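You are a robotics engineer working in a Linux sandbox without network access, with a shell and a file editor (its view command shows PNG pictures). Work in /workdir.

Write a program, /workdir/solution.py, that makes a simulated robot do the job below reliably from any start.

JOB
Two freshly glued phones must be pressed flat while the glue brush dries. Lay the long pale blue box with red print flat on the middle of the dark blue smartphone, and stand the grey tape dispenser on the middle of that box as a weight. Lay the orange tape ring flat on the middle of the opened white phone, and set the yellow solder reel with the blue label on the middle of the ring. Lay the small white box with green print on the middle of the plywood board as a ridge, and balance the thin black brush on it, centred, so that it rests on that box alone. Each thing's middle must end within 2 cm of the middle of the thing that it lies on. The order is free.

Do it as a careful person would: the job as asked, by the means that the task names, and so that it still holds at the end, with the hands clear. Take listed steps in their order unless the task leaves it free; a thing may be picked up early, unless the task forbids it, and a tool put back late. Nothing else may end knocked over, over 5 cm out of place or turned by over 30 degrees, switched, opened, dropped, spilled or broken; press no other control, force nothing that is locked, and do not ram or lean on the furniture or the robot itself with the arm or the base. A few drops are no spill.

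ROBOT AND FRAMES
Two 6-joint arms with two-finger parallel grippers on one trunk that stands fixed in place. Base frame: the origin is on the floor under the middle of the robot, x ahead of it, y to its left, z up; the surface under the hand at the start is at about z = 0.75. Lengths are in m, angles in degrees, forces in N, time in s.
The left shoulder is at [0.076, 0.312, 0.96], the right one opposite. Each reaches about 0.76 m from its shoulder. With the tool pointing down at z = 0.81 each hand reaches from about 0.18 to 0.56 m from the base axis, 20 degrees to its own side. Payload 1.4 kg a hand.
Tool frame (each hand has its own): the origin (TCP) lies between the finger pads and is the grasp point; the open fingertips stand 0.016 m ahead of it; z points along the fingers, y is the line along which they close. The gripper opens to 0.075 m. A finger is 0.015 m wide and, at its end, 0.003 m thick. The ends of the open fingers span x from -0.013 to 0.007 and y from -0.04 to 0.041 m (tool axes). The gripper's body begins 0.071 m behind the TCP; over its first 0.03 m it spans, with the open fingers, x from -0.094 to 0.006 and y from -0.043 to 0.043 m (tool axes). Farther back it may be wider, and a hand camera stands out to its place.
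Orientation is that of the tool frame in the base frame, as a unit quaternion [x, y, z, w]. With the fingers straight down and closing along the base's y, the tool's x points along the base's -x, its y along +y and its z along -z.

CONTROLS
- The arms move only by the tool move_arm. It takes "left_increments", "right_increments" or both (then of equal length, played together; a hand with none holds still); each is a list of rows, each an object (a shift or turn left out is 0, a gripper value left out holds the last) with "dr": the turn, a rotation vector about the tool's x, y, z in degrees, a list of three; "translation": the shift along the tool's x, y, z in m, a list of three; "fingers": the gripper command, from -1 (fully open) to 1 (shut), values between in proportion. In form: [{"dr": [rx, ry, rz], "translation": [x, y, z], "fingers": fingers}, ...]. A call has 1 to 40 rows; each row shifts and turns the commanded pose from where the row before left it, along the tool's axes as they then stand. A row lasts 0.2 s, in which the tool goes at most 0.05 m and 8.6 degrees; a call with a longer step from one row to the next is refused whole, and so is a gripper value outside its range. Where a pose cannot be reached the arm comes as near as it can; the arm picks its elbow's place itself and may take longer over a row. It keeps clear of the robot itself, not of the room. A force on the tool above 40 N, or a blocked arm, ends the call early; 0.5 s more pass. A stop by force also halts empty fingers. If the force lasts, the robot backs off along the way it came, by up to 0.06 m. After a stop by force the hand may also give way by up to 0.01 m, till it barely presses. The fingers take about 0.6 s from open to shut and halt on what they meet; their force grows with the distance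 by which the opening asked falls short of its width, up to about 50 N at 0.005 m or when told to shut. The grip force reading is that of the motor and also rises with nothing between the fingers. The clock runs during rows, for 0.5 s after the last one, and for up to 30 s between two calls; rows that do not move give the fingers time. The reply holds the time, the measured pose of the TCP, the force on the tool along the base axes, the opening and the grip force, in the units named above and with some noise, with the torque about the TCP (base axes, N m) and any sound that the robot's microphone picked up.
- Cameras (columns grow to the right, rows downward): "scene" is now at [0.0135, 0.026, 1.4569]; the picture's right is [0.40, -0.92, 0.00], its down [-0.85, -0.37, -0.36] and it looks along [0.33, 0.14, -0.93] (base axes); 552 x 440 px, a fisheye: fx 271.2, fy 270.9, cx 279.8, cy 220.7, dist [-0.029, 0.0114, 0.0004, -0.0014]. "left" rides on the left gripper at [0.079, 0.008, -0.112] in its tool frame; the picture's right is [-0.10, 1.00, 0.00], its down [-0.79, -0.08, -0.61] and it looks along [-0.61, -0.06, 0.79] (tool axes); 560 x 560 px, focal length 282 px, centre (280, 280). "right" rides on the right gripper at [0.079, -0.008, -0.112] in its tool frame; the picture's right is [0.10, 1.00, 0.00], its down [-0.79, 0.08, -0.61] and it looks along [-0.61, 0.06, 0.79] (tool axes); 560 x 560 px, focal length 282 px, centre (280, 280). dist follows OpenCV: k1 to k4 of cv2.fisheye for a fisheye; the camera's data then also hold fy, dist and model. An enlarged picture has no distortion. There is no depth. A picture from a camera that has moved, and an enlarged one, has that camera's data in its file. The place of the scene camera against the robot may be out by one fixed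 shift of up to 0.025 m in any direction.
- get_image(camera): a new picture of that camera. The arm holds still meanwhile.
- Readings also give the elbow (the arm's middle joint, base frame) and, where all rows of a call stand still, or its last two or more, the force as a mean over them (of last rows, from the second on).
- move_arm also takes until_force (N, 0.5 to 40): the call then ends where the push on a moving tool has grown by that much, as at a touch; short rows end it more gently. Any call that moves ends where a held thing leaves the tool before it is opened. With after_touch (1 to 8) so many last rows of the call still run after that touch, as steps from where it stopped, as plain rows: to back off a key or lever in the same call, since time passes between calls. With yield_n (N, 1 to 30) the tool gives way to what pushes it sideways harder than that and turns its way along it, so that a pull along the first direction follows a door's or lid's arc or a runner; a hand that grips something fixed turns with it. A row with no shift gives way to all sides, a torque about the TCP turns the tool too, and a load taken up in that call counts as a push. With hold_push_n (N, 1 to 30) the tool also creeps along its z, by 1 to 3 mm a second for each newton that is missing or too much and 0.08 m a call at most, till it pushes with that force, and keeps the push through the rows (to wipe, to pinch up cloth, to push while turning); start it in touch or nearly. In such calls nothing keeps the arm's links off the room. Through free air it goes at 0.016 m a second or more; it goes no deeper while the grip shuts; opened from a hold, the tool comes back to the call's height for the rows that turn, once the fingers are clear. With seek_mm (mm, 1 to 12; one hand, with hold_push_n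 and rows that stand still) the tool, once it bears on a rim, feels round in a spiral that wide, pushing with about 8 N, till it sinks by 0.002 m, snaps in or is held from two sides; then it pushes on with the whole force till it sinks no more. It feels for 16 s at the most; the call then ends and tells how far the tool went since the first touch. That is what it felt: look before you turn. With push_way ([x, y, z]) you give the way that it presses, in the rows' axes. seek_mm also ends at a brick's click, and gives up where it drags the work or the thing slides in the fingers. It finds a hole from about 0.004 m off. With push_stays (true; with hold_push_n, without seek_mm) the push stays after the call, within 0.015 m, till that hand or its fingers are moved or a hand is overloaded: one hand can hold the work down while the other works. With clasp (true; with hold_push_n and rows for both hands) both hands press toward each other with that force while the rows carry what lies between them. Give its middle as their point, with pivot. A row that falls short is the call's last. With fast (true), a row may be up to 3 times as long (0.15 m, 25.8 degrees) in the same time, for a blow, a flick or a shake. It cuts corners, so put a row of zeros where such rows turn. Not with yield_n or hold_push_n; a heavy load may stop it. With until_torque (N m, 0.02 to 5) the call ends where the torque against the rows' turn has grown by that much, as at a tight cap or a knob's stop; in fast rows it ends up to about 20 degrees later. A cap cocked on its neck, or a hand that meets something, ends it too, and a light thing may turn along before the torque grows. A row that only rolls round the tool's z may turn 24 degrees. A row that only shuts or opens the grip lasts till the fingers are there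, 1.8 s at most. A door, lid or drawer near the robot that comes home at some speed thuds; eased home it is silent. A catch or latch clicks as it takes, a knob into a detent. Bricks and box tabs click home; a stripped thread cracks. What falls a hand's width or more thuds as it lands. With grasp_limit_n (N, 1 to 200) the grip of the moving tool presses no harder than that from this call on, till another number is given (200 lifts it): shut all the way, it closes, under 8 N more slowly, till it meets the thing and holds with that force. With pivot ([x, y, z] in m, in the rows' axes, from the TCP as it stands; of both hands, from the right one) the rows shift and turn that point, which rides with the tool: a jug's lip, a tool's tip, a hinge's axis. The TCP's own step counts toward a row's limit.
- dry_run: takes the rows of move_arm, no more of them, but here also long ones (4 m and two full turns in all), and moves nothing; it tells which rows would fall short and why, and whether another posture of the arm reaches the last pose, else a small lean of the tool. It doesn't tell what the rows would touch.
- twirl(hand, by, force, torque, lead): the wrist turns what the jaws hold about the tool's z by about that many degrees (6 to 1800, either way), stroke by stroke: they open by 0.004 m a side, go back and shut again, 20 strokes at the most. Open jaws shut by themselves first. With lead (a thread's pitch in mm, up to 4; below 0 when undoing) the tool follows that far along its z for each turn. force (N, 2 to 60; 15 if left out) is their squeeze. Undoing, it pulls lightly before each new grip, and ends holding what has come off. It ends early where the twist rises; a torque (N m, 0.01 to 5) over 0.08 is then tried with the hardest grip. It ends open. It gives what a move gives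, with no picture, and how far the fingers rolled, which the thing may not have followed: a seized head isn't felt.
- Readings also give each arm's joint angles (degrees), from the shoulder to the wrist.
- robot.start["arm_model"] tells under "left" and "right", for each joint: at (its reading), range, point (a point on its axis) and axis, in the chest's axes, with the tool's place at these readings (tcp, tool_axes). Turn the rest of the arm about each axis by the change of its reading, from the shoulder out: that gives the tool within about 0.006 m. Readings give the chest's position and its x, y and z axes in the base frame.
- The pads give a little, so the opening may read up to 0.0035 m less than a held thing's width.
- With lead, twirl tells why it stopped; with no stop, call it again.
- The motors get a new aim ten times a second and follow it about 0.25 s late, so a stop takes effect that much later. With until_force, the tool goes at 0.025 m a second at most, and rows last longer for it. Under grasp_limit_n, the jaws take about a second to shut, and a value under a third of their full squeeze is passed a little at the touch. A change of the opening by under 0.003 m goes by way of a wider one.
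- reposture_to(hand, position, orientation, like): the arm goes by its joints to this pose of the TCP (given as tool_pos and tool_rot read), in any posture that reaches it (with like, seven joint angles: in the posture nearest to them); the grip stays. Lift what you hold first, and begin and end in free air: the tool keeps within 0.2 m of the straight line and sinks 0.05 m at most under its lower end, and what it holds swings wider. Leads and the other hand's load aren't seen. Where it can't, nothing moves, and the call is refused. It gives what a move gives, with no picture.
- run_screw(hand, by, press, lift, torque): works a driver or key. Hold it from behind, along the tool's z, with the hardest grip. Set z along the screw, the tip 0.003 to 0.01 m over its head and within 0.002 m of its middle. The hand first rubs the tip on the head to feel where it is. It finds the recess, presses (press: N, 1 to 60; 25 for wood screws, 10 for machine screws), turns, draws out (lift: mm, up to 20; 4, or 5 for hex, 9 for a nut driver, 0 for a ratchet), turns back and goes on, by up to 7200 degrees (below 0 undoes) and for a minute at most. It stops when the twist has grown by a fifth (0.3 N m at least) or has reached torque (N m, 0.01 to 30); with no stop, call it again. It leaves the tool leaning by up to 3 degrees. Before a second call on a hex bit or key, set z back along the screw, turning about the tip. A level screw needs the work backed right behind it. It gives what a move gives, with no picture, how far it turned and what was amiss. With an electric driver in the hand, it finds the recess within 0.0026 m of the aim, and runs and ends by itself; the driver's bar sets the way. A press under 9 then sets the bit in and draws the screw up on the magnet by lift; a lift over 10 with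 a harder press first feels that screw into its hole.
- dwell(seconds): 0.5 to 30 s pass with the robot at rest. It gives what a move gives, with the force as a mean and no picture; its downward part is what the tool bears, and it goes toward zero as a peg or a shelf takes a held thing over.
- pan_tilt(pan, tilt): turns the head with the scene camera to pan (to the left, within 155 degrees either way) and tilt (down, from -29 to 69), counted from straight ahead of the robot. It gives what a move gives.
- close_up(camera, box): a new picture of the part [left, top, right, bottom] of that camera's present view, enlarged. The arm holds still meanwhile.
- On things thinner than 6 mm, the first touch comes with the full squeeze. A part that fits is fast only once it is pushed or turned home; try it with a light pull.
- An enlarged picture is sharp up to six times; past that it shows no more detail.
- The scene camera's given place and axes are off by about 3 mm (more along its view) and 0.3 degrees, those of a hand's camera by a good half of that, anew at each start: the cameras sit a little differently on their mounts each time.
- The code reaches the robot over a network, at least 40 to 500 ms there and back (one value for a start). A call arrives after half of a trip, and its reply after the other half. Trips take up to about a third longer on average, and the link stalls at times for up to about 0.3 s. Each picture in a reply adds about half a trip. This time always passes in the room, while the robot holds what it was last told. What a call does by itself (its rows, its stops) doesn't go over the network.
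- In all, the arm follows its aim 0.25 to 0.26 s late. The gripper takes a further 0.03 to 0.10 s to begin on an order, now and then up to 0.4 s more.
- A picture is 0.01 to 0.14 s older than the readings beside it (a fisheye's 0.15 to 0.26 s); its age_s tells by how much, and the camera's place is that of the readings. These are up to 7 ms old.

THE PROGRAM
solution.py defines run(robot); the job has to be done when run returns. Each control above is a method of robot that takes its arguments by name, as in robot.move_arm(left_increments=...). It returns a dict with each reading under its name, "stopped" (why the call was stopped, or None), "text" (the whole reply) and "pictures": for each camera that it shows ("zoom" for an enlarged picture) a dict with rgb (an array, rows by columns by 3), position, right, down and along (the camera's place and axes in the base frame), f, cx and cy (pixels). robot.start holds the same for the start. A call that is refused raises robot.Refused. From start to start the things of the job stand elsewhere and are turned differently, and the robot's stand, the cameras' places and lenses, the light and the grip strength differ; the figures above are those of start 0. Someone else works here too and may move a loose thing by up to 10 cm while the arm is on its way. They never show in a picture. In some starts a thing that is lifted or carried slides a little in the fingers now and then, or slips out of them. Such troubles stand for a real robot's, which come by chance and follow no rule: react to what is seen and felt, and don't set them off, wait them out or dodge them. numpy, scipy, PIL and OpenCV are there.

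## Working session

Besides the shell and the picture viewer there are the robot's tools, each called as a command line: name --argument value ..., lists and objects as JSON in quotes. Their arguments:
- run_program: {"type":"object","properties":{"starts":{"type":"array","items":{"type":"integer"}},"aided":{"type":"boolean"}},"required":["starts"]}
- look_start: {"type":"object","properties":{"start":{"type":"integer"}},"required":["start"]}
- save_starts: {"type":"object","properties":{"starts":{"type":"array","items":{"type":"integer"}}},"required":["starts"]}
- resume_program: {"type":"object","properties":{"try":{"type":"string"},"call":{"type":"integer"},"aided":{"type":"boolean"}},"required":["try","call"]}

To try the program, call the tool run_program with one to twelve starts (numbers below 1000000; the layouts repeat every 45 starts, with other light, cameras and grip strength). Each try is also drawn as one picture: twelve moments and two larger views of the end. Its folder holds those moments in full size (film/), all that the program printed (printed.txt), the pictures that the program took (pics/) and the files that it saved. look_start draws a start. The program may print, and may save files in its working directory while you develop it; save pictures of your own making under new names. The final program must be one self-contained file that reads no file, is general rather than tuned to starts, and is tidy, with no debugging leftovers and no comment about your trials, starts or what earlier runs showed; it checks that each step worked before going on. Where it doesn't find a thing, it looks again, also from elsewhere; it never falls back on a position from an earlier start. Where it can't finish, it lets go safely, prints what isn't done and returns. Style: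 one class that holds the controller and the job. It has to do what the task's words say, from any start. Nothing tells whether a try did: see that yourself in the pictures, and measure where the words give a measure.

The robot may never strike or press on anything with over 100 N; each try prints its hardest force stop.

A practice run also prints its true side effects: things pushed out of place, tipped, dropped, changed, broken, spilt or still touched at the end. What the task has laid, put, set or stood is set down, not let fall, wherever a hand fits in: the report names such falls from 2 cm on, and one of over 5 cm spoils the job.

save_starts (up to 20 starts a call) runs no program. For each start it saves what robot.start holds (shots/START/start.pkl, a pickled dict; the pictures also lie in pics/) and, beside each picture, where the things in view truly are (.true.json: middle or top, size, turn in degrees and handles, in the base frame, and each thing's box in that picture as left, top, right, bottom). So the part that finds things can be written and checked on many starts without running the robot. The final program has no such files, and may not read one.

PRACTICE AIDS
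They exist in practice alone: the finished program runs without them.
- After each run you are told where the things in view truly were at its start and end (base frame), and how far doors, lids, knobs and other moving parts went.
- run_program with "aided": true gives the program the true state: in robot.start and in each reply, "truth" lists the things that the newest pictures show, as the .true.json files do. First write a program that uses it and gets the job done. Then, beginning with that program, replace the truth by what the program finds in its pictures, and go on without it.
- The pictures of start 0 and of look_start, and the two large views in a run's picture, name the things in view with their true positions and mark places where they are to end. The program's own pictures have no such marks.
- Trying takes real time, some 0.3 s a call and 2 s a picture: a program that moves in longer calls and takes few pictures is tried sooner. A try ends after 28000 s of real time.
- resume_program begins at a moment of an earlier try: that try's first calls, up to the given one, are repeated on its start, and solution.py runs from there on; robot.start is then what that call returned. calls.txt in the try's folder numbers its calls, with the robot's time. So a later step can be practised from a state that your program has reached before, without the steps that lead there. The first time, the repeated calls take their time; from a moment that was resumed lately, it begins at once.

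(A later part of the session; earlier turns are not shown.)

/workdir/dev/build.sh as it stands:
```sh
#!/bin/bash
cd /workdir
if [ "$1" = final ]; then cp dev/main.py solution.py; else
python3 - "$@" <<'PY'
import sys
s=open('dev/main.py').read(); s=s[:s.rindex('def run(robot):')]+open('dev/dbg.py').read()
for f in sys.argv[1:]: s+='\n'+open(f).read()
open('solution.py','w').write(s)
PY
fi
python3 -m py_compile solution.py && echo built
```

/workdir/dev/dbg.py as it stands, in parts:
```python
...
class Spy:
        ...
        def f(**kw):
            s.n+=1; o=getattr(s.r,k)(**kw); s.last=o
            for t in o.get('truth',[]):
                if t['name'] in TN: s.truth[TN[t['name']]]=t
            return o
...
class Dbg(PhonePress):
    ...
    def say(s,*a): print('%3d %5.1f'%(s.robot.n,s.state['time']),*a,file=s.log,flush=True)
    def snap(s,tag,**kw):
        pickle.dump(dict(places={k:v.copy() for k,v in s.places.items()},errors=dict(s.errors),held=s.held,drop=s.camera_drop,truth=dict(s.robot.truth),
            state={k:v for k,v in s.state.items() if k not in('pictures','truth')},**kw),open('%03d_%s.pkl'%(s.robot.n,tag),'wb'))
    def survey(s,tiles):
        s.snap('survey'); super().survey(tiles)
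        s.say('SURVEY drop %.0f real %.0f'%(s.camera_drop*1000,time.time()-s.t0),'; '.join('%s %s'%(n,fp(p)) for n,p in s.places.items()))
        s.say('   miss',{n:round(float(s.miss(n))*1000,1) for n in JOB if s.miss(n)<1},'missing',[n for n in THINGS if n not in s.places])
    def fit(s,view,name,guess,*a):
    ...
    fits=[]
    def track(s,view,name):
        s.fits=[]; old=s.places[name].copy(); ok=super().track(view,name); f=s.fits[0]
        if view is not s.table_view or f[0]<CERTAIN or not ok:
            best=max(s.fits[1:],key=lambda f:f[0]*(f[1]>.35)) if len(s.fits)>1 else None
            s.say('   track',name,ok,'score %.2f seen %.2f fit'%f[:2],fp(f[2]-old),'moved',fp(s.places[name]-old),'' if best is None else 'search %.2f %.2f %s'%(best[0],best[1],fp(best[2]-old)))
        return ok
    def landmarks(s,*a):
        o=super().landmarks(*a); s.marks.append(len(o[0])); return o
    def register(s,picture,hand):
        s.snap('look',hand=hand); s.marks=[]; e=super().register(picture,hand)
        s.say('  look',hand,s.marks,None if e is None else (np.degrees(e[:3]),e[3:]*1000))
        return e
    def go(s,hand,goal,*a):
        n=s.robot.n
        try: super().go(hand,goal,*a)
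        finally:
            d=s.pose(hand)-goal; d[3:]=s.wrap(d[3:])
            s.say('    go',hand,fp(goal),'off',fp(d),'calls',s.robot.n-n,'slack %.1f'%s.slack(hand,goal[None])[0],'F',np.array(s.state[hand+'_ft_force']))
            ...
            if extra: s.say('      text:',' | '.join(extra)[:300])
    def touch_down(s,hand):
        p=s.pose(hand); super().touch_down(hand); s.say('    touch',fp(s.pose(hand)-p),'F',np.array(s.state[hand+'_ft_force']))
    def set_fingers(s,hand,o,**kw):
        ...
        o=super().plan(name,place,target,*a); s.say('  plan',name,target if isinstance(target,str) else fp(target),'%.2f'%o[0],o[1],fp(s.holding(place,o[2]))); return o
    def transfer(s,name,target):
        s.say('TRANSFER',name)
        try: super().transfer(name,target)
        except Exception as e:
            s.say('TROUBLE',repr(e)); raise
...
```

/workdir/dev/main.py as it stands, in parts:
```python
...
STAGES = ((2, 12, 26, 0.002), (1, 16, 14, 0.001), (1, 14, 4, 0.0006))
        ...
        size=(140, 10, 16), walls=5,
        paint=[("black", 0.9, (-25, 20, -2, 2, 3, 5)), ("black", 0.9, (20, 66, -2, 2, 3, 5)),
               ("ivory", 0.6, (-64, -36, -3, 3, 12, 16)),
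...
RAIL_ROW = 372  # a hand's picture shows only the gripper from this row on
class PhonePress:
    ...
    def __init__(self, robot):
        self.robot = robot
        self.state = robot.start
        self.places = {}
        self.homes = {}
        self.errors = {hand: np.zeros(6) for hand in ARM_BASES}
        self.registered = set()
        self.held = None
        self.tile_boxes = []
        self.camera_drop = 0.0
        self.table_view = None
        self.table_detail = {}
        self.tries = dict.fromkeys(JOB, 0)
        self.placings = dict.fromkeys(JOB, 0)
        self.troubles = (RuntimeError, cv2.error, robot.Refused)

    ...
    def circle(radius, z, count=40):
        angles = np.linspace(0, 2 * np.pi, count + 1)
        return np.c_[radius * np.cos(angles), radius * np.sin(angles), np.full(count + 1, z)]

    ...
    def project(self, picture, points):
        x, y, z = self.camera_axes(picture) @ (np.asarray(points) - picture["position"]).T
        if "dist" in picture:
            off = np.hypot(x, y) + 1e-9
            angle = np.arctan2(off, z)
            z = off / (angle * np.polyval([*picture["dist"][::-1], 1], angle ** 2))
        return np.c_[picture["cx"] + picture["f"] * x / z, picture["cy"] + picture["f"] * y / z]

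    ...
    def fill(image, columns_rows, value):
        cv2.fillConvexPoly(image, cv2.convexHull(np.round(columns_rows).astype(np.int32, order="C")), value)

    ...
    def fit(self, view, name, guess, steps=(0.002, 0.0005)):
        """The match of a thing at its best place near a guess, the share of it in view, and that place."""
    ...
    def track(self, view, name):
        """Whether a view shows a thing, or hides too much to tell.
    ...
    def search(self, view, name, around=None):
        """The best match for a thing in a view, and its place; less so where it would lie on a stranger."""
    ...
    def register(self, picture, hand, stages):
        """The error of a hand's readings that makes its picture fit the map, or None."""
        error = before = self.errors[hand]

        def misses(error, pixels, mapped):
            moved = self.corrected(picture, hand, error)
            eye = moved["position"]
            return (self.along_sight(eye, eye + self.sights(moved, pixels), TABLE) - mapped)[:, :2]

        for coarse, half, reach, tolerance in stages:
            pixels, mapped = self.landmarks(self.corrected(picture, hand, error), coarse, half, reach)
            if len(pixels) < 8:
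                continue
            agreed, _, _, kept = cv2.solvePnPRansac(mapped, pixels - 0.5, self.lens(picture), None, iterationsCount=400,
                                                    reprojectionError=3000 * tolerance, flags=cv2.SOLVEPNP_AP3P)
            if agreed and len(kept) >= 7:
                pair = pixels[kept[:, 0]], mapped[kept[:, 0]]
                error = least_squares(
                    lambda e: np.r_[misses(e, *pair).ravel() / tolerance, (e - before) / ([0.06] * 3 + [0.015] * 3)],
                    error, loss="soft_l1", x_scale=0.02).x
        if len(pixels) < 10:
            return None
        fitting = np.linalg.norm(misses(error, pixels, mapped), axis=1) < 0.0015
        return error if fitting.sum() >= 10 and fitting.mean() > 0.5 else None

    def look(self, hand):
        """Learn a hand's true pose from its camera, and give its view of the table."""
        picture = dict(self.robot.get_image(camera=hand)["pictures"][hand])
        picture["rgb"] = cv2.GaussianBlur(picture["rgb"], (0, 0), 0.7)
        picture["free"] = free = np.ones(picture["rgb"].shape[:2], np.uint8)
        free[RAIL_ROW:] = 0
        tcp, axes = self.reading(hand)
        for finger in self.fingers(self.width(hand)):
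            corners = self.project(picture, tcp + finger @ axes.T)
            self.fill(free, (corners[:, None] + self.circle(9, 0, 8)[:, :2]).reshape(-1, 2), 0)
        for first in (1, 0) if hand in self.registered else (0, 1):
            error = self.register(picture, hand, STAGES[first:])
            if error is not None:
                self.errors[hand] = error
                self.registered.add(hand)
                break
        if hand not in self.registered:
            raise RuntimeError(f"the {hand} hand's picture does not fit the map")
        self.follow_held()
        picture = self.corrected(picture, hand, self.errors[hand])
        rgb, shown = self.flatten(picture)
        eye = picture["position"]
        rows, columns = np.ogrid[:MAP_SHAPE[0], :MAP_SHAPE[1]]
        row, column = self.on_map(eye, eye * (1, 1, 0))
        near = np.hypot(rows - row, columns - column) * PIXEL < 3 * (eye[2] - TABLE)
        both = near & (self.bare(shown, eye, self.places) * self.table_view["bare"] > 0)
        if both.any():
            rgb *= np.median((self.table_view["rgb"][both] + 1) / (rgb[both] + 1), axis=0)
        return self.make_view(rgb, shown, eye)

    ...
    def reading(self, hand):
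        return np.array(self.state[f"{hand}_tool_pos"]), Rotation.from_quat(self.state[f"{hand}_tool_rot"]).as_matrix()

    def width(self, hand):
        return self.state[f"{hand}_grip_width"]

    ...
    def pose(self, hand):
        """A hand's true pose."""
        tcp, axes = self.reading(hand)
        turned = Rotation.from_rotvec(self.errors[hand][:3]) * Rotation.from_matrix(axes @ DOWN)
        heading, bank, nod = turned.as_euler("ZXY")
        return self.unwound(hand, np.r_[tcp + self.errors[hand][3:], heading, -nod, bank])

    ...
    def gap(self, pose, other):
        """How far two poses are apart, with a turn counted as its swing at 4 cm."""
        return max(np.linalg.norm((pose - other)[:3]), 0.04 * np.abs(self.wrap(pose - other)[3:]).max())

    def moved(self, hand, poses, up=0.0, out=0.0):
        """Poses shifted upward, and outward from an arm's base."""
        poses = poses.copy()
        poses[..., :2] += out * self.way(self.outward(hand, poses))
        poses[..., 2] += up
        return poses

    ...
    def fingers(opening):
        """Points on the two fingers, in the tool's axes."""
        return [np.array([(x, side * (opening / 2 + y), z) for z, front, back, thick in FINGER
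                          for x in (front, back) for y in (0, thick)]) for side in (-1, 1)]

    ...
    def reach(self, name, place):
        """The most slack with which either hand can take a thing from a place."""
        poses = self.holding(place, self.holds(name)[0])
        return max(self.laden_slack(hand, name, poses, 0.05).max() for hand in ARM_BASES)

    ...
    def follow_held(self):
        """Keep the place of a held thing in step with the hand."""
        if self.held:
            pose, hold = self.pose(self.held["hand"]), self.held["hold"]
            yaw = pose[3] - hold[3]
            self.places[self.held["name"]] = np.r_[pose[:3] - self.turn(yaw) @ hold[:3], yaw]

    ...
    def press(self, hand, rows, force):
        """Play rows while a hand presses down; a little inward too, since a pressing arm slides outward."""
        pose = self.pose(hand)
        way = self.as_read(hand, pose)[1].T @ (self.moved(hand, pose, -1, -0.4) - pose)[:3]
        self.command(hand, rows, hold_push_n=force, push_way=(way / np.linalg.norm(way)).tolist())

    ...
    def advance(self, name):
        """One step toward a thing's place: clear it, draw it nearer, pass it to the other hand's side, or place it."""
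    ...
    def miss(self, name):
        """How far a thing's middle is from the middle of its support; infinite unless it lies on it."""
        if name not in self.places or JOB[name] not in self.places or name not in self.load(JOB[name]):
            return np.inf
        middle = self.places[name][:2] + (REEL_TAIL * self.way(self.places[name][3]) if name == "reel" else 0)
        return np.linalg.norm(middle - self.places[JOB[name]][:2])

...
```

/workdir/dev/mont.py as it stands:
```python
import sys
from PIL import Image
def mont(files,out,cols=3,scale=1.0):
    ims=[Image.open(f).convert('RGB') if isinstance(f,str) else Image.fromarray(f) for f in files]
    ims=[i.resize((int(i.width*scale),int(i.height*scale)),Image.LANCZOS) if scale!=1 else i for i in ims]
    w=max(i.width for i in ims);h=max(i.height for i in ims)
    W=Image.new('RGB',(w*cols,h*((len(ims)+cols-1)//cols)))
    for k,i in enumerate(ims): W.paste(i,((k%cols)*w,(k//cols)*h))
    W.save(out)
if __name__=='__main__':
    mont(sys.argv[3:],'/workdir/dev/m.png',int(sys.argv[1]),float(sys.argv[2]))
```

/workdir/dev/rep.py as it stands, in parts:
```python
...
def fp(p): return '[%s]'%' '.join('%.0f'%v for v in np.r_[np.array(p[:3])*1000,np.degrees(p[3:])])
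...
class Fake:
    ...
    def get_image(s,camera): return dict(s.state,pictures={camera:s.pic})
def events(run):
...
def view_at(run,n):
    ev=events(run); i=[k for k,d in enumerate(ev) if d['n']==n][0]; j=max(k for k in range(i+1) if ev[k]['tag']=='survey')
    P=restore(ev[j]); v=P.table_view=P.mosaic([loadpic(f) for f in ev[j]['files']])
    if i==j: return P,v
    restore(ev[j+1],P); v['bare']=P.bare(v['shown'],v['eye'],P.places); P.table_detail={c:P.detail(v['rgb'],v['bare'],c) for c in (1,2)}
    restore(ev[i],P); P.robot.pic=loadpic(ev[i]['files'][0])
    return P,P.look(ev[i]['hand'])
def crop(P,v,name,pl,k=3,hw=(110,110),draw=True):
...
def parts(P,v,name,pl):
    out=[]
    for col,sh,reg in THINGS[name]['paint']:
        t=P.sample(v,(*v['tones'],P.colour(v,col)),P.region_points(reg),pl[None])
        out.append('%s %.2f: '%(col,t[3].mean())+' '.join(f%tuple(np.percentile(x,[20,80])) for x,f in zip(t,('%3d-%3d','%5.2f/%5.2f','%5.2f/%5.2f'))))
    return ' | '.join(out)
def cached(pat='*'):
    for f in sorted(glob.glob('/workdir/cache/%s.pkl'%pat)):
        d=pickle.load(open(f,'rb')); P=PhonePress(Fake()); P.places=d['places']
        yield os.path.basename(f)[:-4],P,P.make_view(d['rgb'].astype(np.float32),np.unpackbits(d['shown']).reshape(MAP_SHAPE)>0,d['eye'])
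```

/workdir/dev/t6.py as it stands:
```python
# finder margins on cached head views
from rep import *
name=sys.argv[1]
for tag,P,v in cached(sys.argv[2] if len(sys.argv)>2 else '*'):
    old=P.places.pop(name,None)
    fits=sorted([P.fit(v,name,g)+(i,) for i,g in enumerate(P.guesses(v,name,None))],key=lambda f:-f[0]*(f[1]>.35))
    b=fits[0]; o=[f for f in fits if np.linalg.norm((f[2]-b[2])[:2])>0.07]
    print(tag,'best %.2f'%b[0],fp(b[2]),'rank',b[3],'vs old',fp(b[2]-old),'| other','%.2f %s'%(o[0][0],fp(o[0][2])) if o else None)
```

View /workdir/dev/m.png

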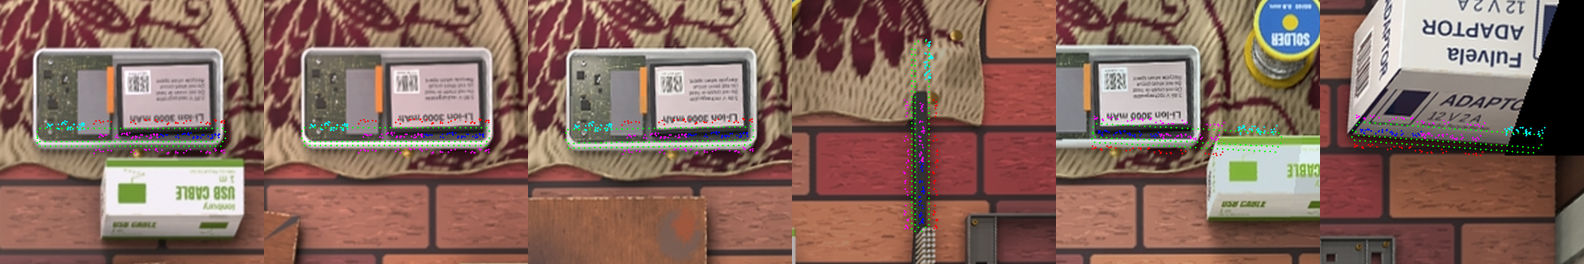

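```bash
cd /workdir && cat > dev/ed.py <<'E'
class Ed:
    def __init__(s,f='/workdir/dev/main.py'): s.f=f; s.s=open(f).read()
    def rep(s,a,b,n=1):
        assert s.s.count(a)==n,(s.s.count(a),a); s.s=s.s.replace(a,b)
    def between(s,a,b,new):
        i=s.s.index(a); j=s.s.index(b,i); s.s=s.s[:i]+new+s.s[j:]
    def save(s): open(s.f,'w').write(s.s)
E
python3 - <<'E'
import sys; sys.path.insert(0,'/workdir/dev')
from ed import Ed
e=Ed()
e.rep('# Ranges of brightness, of (R - G) / (R + G + B) and of (G - B) / (R + G + B).','# Ranges of brightness, of (R - G) / (R + G + B), of (G - B) / (R + G + B) and, if it matters, of grain.')
e.rep('''(-0.03, 0.03), (-0.035, 0.022)),
    "ivory": ((85, 999), (-0.01, 0.07), (0.022, 0.11)),''','''(-0.035, 0.04), (-0.035, 0.022), (-1, 0.13)),
    "bristles": ((45, 999), (-0.015, 0.07), (0.012, 0.1), (0.18, 9)),''')
e.rep('("ivory", 0.6, (-64, -36, -3, 3, 12, 16))','("bristles", 0.9, (-64, -36, -3, 3, 12, 16))')
e.rep('(24, 0.025, 0.025))]','(24, 0.025, 0.025, 0.08))]')
e.rep('''        return dict(rgb=rgb, shown''','''        level = np.log(total + 35)
        grain = np.sqrt(np.abs(cv2.blur(level ** 2, (4, 4)) - cv2.blur(level, (4, 4)) ** 2))
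        return dict(rgb=rgb, shown''')
e.rep('(green - blue) / total))','(green - blue) / total, grain))')
e.rep('colour coordinates and the direction of edges','colour coordinates, grain and the direction of edges')
e.save()
E
sed -i "s/(\*v\['tones'\],P.colour/(*v['tones'][:3],P.colour/" dev/rep.py
python3 dev/t6.py brush | cut -c1-130 | awk '{print $1,$3,$4,$5,$6,$7,$9,$(NF-4),$(NF-3),$(NF-2)}' | column -c 200
```

```text
bash: column: command not found
```

```bash
cd /workdir && sed -i "s/^    print(tag,'best.*/    print(tag[4:],'%.2f'%b[0],'r%d'%b[3],fp(b[2]-old),'|','%.2f'%o[0][0] if o else None)/" dev/t6.py && python3 dev/t6.py brush | paste - - 
```

```text
start0_000 1.51 r0 [-4 -1 0 1] | 0.82	start13_000 1.47 r0 [-4 0 0 0] | 1.07
start4_000 1.51 r0 [-125 -244 -7 -270] | 0.91	start8_000 1.51 r0 [-0 -0 0 0] | 0.72
start101_000 1.50 r0 [-10 -0 0 0] | 1.01	start102_000 1.51 r0 [-4 -0 0 0] | 1.06
start106_000 1.49 r0 [-8 -0 0 0] | 0.97	start111_000 1.44 r0 [-3 -0 0 1] | 0.82
start118_000 1.45 r0 [-8 -0 0 0] | 0.82	start120_000 1.57 r0 [-10 -0 0 -1] | 1.20
start126_000 1.45 r0 [-2 -0 0 2] | 0.94	start129_000 1.56 r0 [-8 -1 0 0] | 1.33
start130_000 1.53 r0 [-8 -1 0 1] | 0.84	start131_000 1.51 r0 [-4 -1 0 1] | 1.36
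start92_000 1.58 r0 [-4 0 0 0] | 0.86	start96_000 1.47 r0 [-4 0 0 0] | 0.99
start4_012 1.51 r0 [-6 0 0 -1] | 1.27	start4_223 1.60 r0 [-2 1 0 360] | 1.18
start136_010 1.51 r0 [-8 0 0 0] | 0.87	start136_306 1.63 r0 [-0 0 0 0] | 1.20
start137_011 1.50 r0 [-4 0 0 1] | 1.03	start137_293 1.54 r0 [0 -2 0 -1] | 0.96
start138_012 1.54 r0 [-8 0 0 1] | 1.22	start138_333 1.52 r0 [-4 0 0 1] | 1.28
start140_012 1.48 r0 [-8 -0 0 1] | 1.10	start140_242 1.50 r0 [-6 2 0 361] | 1.15
start142_012 1.48 r0 [-30 -213 -7 -270] | 1.35	start142_299 1.49 r0 [-28 -214 -7 -268] | 1.26
start144_012 1.48 r0 [0 -1 0 1] | 0.84	start144_436 1.48 r0 [-95 116 32 -231] | 0.90
```

```bash
cd /workdir && cat > /tmp/a.py <<'E'
import sys; sys.path.insert(0,'/workdir/dev')
from rep import *
ims=[]
for k,(tag,P,v) in enumerate(cached('011*')):
    P.places.pop('brush'); sc,pl=P.search(v,'brush'); 
    if k<8: ims.append(crop(P,v,'brush',pl,3,(85,60 if k%2 else 25),1))
    r=P.fit(v,'reel',P.places['reel']); print(tag,'reel',fp(r[2]),'%.2f'%r[0])
mont(ims,'/workdir/dev/m.png',4,0.9)
E
python3 /tmp/a.py
cat > dev/t7.py <<'E'
# replay hand looks: registration + stay/score of the tracked things
from rep import *
for run in sys.argv[1:]:
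    ev=events(run); log=open(glob.glob('/workdir/runs/'+run)[0]+'/dbg.txt').read().splitlines(); last=None
    for d in ev:
        if d['tag']!='look': continue
        names=[l.split('track ')[1].split(' True')[0].split(' False')[0] for l in log if l.split()[0]==str(d['n']) and ' track ' in l]
        P,v=view_at(run,d['n'])
        for n in names:
            pl=P.places[n]; st,seen,_=P.fit(v,n,pl,(0.0005,)); sc,_,p=P.fit(v,n,pl); ok=P.track(v,n)
            print(d['n'],n,'stay %.2f best %.2f seen %.2f'%(st,sc,seen),fp(p-pl),ok,'MOVED '+fp(P.places[n]-pl) if P.places[n] is not pl else '',flush=True)
E
sed -i "s/^    restore(ev\[i\],P); P.robot.pic/    restore(ev[i],P); P.registered={h for h in P.errors if P.errors[h].any()}; P.robot.pic/" dev/rep.py
python3 dev/t7.py 011_start136 > /tmp/o1 & python3 dev/t7.py 011_start138 >/tmp/o2; wait; paste /tmp/o1 /tmp/o2
```

```text
011_start136_010 reel [610 -236 750 10] 1.92
011_start136_306 reel [577 -106 769 15] 1.88
011_start137_011 reel [622 -286 750 10] 1.91
011_start137_293 reel [622 -286 750 10] 1.90
011_start138_012 reel [611 -186 750 324] 1.67
011_start138_333 reel [577 -51 769 324] 1.62
011_start140_012 reel [615 -245 750 10] 1.85
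011_start140_242 reel [582 -122 769 16] 1.78
011_start142_012 reel [605 -224 750 10] 1.90
011_start142_299 reel [567 -96 769 16] 1.80
011_start144_012 reel [627 -238 750 344] 1.83
011_start144_436 reel [595 -115 769 66] 1.55
15 ring stay 1.88 best 1.88 seen 0.92 [0 0 0 0] True 	17 ring stay 1.85 best 1.85 seen 1.00 [0 0 0 -3] True 
20 ring stay 1.77 best 1.77 seen 0.87 [-1 0 0 0] True 	21 ring stay -0.12 best 0.06 seen 1.00 [9 5 0 -43] True MOVED [11 79 0 63]
32 white phone stay 1.90 best 1.90 seen 0.82 [0 1 0 -1] True 	24 ring stay 0.99 best 1.37 seen 1.00 [2 10 0 -6] True MOVED [3 14 0 30]
52 reel stay 1.81 best 1.88 seen 1.00 [0 0 0 -11] True 	27 ring stay 1.85 best 1.85 seen 1.00 [0 0 0 0] True 
56 reel stay 1.84 best 1.90 seen 1.00 [-0 0 0 -11] True 	40 white phone stay 1.71 best 1.69 seen 0.88 [1 0 0 1] True 
68 ring stay 1.58 best 1.58 seen 0.29 [0 -1 0 -3] True 	62 reel stay 1.73 best 1.88 seen 1.00 [0 0 0 20] True 
70 ring stay 1.42 best 1.42 seen 0.30 [0 -1 0 3] True 	67 reel stay 1.68 best 1.84 seen 1.00 [0 0 0 20] True 
89 white box stay 1.79 best 1.79 seen 0.90 [-1 -1 0 0] True 	77 ring stay 1.73 best 1.73 seen 0.52 [0 -1 0 0] True 
92 white box stay 1.80 best 1.80 seen 1.00 [0 -1 0 1] True 	98 white box stay 1.84 best 1.84 seen 1.00 [-2 -1 0 1] True 
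99 board stay 1.68 best 1.68 seen 0.62 [0 -2 0 0] True 	103 white box stay 1.88 best 1.88 seen 1.00 [0 -1 0 0] True 
120 brush stay 1.30 best 1.53 seen 1.00 [-9 1 0 -1] True 	108 white box stay 1.86 best 1.86 seen 1.00 [1 0 0 0] True 
123 brush stay 1.52 best 1.54 seen 0.80 [-4 0 0 0] True 	144 white box stay 1.88 best 1.88 seen 1.00 [-1 -1 0 1] True 
133 white box stay 0.41 best 1.11 seen 0.70 [1 10 0 -5] True MOVED [0 18 0 360]	149 white box stay 1.83 best 1.83 seen 1.00 [0 -1 0 0] True 
135 white box stay 1.64 best 1.64 seen 0.67 [0 1 0 0] True 	151 white box stay 1.86 best 1.86 seen 1.00 [0 0 0 0] True 
157 blue box stay 1.47 best 1.47 seen 1.00 [-2 0 0 0] True 	164 board stay 1.64 best 1.64 seen 0.56 [1 -1 0 0] True 
162 blue box stay 1.43 best 1.43 seen 1.00 [1 -1 0 0] True 	184 brush stay 1.58 best 1.58 seen 1.00 [-1 1 0 0] True 
172 smartphone stay 1.64 best 1.66 seen 0.50 [0 -2 0 -3] True 	189 brush stay 1.55 best 1.58 seen 1.00 [-4 1 0 1] True 
194 dispenser stay 1.53 best 1.53 seen 0.91 [1 0 0 0] True 	202 brush stay 1.56 best 1.56 seen 1.00 [-4 1 0 0] True 
196 dispenser stay 1.53 best 1.55 seen 0.92 [-9 0 0 0] True 	205 brush stay 1.56 best 1.58 seen 1.00 [-4 1 0 1] True 
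199 dispenser stay 1.56 best 1.56 seen 0.91 [-2 0 0 0] True 	218 brush stay 1.55 best 1.56 seen 1.00 [-3 1 0 0] True 
213 blue box stay 1.07 best 1.07 seen 0.03 [-2 0 0 1] True 	223 brush stay 1.54 best 1.56 seen 1.00 [-4 1 0 1] True 
216 blue box stay 1.55 best 1.55 seen 0.10 [-2 -1 0 1] True 	237 brush stay 1.57 best 1.57 seen 1.00 [-5 1 0 0] True 
240 dispenser stay 1.27 best 1.31 seen 0.90 [-4 5 0 -1] True 	242 brush stay 1.55 best 1.54 seen 1.00 [-4 1 0 1] True 
244 dispenser stay 1.40 best 1.41 seen 0.91 [-3 3 0 -1] True 	257 blue box stay 1.93 best 1.93 seen 0.80 [-1 -1 0 -1] True 
255 blue box stay 0.95 best 1.33 seen 0.10 [-8 6 0 3] True 	262 blue box stay 1.86 best 1.86 seen 0.75 [-1 -1 0 0] True 
278 dispenser stay 1.26 best 1.31 seen 0.90 [-6 6 0 -0] True 	275 smartphone stay 1.44 best 1.59 seen 0.45 [0 -4 0 2] True 
281 dispenser stay 1.41 best 1.41 seen 0.91 [-3 1 0 -1] True 	278 smartphone stay 1.59 best 1.59 seen 0.41 [-1 -1 0 -1] True 
290 blue box stay 0.83 best 1.07 seen 0.10 [-8 -7 0 7] True 	301 dispenser stay 1.67 best 1.67 seen 0.91 [1 0 0 -1] True 
	306 dispenser stay 1.67 best 1.67 seen 0.92 [0 0 0 0] True 
	317 blue box stay 0.83 best 0.88 seen 0.03 [-3 3 0 -4] True 
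```

View /workdir/dev/m.png

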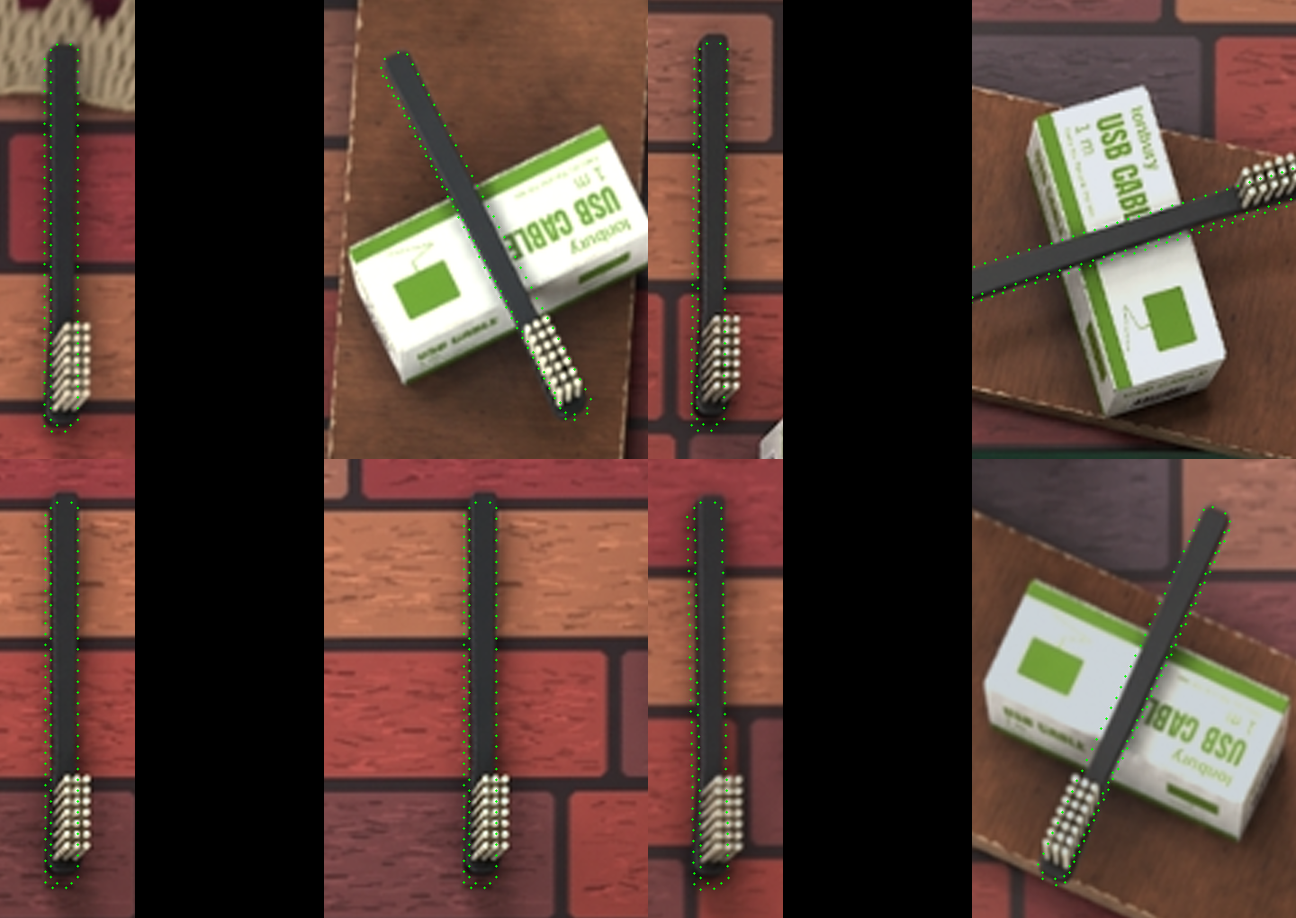

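```bash
cd /workdir && awk '$1>=99 && $1<=152' runs/011_start136/dbg.txt | cut -c1-330 | grep -v "plan\|track ring"; python3 - <<'E'
import sys; sys.path.insert(0,'/workdir/dev')
from ed import Ed
e=Ed()
e.rep('(-64, -36, -3, 3, 12, 16)','(-66, -37, -3, 3, 12, 16)')
e.rep('("black", 0.9, (-25, 20, -2, 2, 3, 5)), ("black", 0.9, (20, 66, -2, 2, 3, 5))','("black", 0.9, (-27, 20, -2, 2, 3, 5)), ("black", 0.9, (20, 67, -2, 2, 3, 5))')
e.save()
e=Ed('/workdir/dev/dbg.py')
e.between("    def track(s","    def landmarks","""    def tr(s,name):
        t=s.robot.truth.get(name)
        if t is None or name not in s.places: return ''
        return '(%.0f %.0f)'%tuple((s.places[name][:2]-t['centre'][:2])*1000-s.off)
    off=np.zeros(2)
    def track(s,view,name):
        s.fits=[]; old=s.places[name].copy(); ok=super().track(view,name); f0,f=s.fits[:2]
        mv=s.places[name]-old
        if view is not s.table_view or f[0]<1.3 and f0[1]>.35 or not ok or np.abs(mv[:2]).max()>.004:
            best=max(s.fits[2:],key=lambda f:f[0]*(f[1]>.35)) if len(s.fits)>2 else None
            s.say('   track',name,ok,'stay %.2f seen %.2f'%f0[:2],'best %.2f'%f[0],fp(f[2]-old),'MOVED '+fp(mv) if mv.any() else '','' if best is None else 'search %.2f %.2f %s'%(best[0],best[1],fp(best[2]-old)),s.tr(name))
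        return ok
""")
e.rep("""    def register(s,picture,hand):
        s.snap('look',hand=hand); s.marks=[]; e=super().register(picture,hand)
""","""    def look(s,hand):
        s.robot.n+=1; s.snap('look',hand=hand); s.robot.n-=1
        return super().look(hand)
    def register(s,picture,hand,stages):
        s.marks=[]; e=super().register(picture,hand,stages)
""")
e.rep("""    def touch_down(s,hand):
        p=s.pose(hand); super().touch_down(hand); s.say('    touch',""","""    def press(s,hand,*a):
        p=s.pose(hand); super().press(hand,*a); s.say('    press',""")
e.rep("""    def transfer(s,name,target):
        s.say('TRANSFER',name)
        try: super().transfer(name,target)
""","""    def advance(s,name):
        s.say('ADVANCE',name,'reach %.1f'%s.reach(name,s.places[name]))
        try: super().advance(name)
""")
e.rep("""        s.say('   miss',""","""        T=s.robot.truth
        if 'board' in T and 'board' in s.places:
            s.off=np.median([(s.places[n][:2]-T[n]['centre'][:2])*1000 for n in T if n in s.places],0)
            s.say('   errs',' '.join(n+s.tr(n) for n in s.places),'TRUE',{n:round(1000*np.hypot(*(np.array(T[n]['centre'][:2])-T[JOB[n]]['centre'][:2]))) for n in JOB if n in T and JOB[n] in T and s.miss(n)<1})
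        s.say('   miss',""")
e.save()
E
cat > dev/x_ring.py <<'E'
JOB={"ring":"white phone"}
_r=Dbg.resting
def _rest(s,name,place,eye):
    return _r(s,name,place,eye)
E
dev/build.sh dev/x_ring.py
```

```text
 99 118.3   look left [9, 28, 37] (array([-1. , -3.7,  0.7]), array([ -6.3, -16.9,   5.5]))
 99 118.3    track board True score 1.68 seen 0.62 fit [0 -2 0 0] moved [0 -2 0 0] 
102 121.7     go left [351 32 786 296 30] off [1 0 -1 -0 -0] calls 3 slack 4.4 F [-2.8  1.4 -0.6]
103 123.3     touch [-1 0 -4 0 -0] F [-2.6  1.7  5.1]
104 124.5     fingers 60 -> 60.1 0.0 [4 -3 0 -0 1]
106 126.4     go left [355 29 831 -64 31] off [-0 0 0 -0 -0] calls 2 slack 4.4 F [ 0.6  0.5 -2.4]
107 127.6     go left [355 30 841 -64 30] off [0 -0 -2 -0 0] calls 1 slack 4.4 F [ 0.1 -0.5 -3. ]
110 133.1     go left [220 480 1000 29 0] off [0 0 3 -0 0] calls 3 slack 0.5 F [-1.6 -1.2 -1.3]
116 133.1 SURVEY drop 14 real 186 dispenser [396 397 750 0]; reel [577 -106 769 35]; blue box [433 270 750 90]; white box [354 29 759 -244]; smartphone [555 112 750 270]; white phone [577 -105 750 90]; board [354 28 750 -4]; ring [582 -105 757 182]; brush [481 -294 750 1]
116 133.1    miss {'ring': 5.2, 'reel': 2.4, 'white box': 0.1} missing []
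116 133.1 TRANSFER brush
117 137.6     fingers 30 -> 31.3 0.2 [0 1 0 -0 -0]
119 141.2     go right [480 -294 857 1 15] off [1 -2 2 -1 0] calls 2 slack 4.0 F [-7.6 -0.2 -0.8]
120 141.2   look right [184, 316, 315] (array([-0.3,  2.3, -1.2]), array([-3.7, -5.5, -4.6]))
120 141.2    track brush True score 1.42 seen 1.00 fit [-5 1 0 -1] moved [-5 1 0 -1] search 1.47 1.00 [-7 1 0 -1]
122 146.3     go right [475 -293 801 -0 15] off [0 1 -1 0 0] calls 2 slack 4.0 F [1.3 1.  2. ]
123 146.3   look right [124, 218, 248] (array([-0.2,  2.1, -0.8]), array([-4. , -2.9, -3.9]))
123 146.3    track brush True score 1.27 seen 0.77 fit [-2 -3 0 -2] moved [-2 -3 0 -2] search 1.24 0.76 [16 -2 0 179]
124 150.7     go right [473 -296 769 -2 15] off [-2 -0 -0 1 -1] calls 1 slack 3.9 F [0.5 1.1 2.2]
125 152.2     touch [2 0 -5 -0 0] F [-1.   1.7  4.7]
126 154.4     fingers 0 -> 10.2 30.0 [1 -1 0 -0 0]
128 156.5     go right [474 -296 784 -1 15] off [-3 0 -1 0 -0] calls 2 slack 3.9 F [ 2.6  0.9 -2.5]
129 157.7     go right [471 -296 824 -1 14] off [1 -0 -0 -0 0] calls 1 slack 3.9 F [ 1.   0.6 -2.1]
132 163.0     go right [354 28 823 26 15] off [1 -0 -1 -0 0] calls 3 slack 4.1 F [-3.5 -4.6 -0.5]
133 163.0   look right [84, 150, 166] (array([-2.7,  1. , -0.9]), array([  3.3, -16.6,  -7.2]))
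133 163.0    track white box True score 1.60 seen 0.66 fit [1 -1 0 1] moved [1 -1 0 1] 
134 164.9     go right [354 27 823 27 15] off [2 -1 0 -0 -0] calls 1 slack 4.2 F [-2.4 -4.9 -0.1]
135 164.9   look right [88, 150, 163] (array([-2.9,  1. , -1. ]), array([  3.8, -16.8,  -8. ]))
135 164.9    track white box True score 1.64 seen 0.67 fit [0 1 0 0] moved [0 1 0 0] 
139 169.2     go right [354 28 808 27 15] off [-1 0 -2 0 -0] calls 4 slack 4.4 F [ 1.8  2.5 -1.1]
140 170.8     touch [3 3 -3 0 1] F [-0.3 -0.7  4. ]
141 172.0     fingers 30 -> 30.2 0.0 [1 2 0 0 0]
143 174.1     go right [357 33 840 27 16] off [3 -1 2 0 0] calls 2 slack 4.0 F [ 2.   1.6 -0.7]
144 175.3     go right [359 33 857 27 16] off [-0 1 -2 0 0] calls 1 slack 3.7 F [ 0.5 -0.8 -3. ]
146 178.9     go right [240 -360 1000 -11 0] off [-3 -1 1 0 -0] calls 2 slack 0.3 F [-2.5  2.1 -3.5]
152 178.9    track brush True score 1.29 seen 1.00 fit [2 -5 0 1] moved [2 -5 0 1] search 1.28 1.00 [3 -4 0 1]
152 178.9 SURVEY drop 14 real 249 dispenser [396 397 750 0]; reel [577 -106 769 35]; blue box [433 270 750 90]; white box [359 23 759 -244]; smartphone [555 112 750 270]; white phone [577 -105 750 90]; board [354 28 750 -4]; ring [582 -105 757 182]; brush [358 27 789 28]
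152 178.9    miss {'ring': 5.2, 'reel': 2.4, 'white box': 7.0, 'brush': 3.8} missing []
152 178.9 TRANSFER blue box
built
```

```bash
cd /workdir && python3 - <<'E'
import sys; sys.path.insert(0,'/workdir/dev')
from ed import Ed
e=Ed()
e.rep('''        """The error of a hand's readings that makes its picture fit the map, or None."""''','''        """The error of a hand's readings that makes its picture fit the map, after how many landmarks agree."""''')
e.rep('''        if len(pixels) < 10:
            return None
        fitting = np.linalg.norm(misses(error, pixels, mapped), axis=1) < 0.0015
        return error if fitting.sum() >= 10 and fitting.mean() > 0.5 else None
''','''        fitting = (np.linalg.norm(misses(error, pixels, mapped), axis=1) < 0.0015).sum()
        return fitting * (fitting > len(pixels) / 2), error
''')
e.between('    def look(','        self.follow_held()\n        picture = self.corrected','''    def hand_picture(self, hand):
        """A picture from a hand's camera, with the gripper masked."""
        picture = dict(self.robot.get_image(camera=hand)["pictures"][hand])
        picture["rgb"] = cv2.GaussianBlur(picture["rgb"], (0, 0), 0.7)
        picture["free"] = free = np.ones(picture["rgb"].shape[:2], np.uint8)
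        free[RAIL_ROW:] = 0
        tcp, axes = self.reading(hand)
        for finger in self.fingers(self.width(hand)):
            corners = self.project(picture, tcp + finger @ axes.T)
            self.fill(free, (corners[:, None] + self.circle(9, 0, 8)[:, :2]).reshape(-1, 2), 0)
        return picture

    def look(self, hand):
        """Learn a hand's true pose from its camera, from higher up if need be, and give its view of the table."""
        for _ in range(3):
            picture = self.hand_picture(hand)
            agreeing, error = max((self.register(picture, hand, stages) for stages in (STAGES, STAGES[1:])),
                                  key=lambda found: found[0])
            if agreeing >= 14:
                self.errors[hand] = error
                self.registered_at[hand] = self.pose(hand)
            if hand in self.registered_at and self.gap(self.pose(hand), self.registered_at[hand]) < 0.1:
                break
            self.go(hand, self.moved(hand, self.pose(hand), 0.04, -0.015), 0.01)
        else:
            raise RuntimeError(f"the {hand} hand's picture does not fit the map")
''')
e.rep('self.registered = set()','self.registered_at = {}')
e.save()
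e=Ed('/workdir/dev/dbg.py')
e.rep("""    def look(s,hand):
        s.robot.n+=1; s.snap('look',hand=hand); s.robot.n-=1
        return super().look(hand)
""","""    def hand_picture(s,hand):
        o=super().hand_picture(hand); s.snap('look',hand=hand); s.regs=[]; return o
""")
e.rep("""        s.say('  look',hand,s.marks,None if e is None else (np.degrees(e[:3]),e[3:]*1000))
""","""        s.regs.append(e)
        if len(s.regs)==2:
            a,b=s.regs; x=max(s.regs,key=lambda r:r[0])[1]
            s.say('  look',hand,a[0],b[0],np.degrees(x[:3]),x[3:]*1000,'DIFFER' if np.abs(a[1]-b[1])[3:].max()>.003 else '')
""")
e.save()
e=Ed('/workdir/dev/rep.py')
e.rep("P.registered={h for h in P.errors if P.errors[h].any()}; ","P.registered_at={h:P.pose(h) for h in P.errors}; ")
e.save()
E
python3 - <<'E'
import sys; sys.path.insert(0,'/workdir/dev')
from rep import *
for run,n in (('011_start136',133),('011_start138',119),('011_start136',99),('011_start138',40)):
    P,v=view_at(run,n); d=[d for d in events(run) if d['n']==n][0]; h=d['hand']; e=P.errors[h].copy(); P.errors[h]=d['errors'][h]; pic=P.hand_picture(h)
    print([(a,np.degrees(b[:3]).round(1),(b[3:]*1000).round()) for a,b in (P.register(pic,h,st) for st in (STAGES,STAGES[1:]))])
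E
dev/build.sh dev/x_ring.py
```

```text
[(np.int64(163), array([-2.7,  1. , -0.9]), array([  3., -17.,  -7.])), (np.int64(25), array([-1.6,  0.4, -0.5]), array([ 3.,  1., -7.]))]
[(np.int64(0), array([-16.8, -18.4,   2.7]), array([ 24., -14., -23.])), (np.int64(33), array([ 1.4, -3.4, -0.9]), array([ -6., -10.,  -2.]))]
[(np.int64(34), array([-1. , -3.7,  0.7]), array([ -6., -17.,   5.])), (np.int64(34), array([-1. , -3.7,  0.7]), array([ -6., -17.,   5.]))]
[(np.int64(22), array([ 2.1, -1.7,  0.7]), array([ -7., -11.,   0.])), (np.int64(22), array([ 2.1, -1.7,  0.7]), array([ -7., -11.,   0.]))]
built
```

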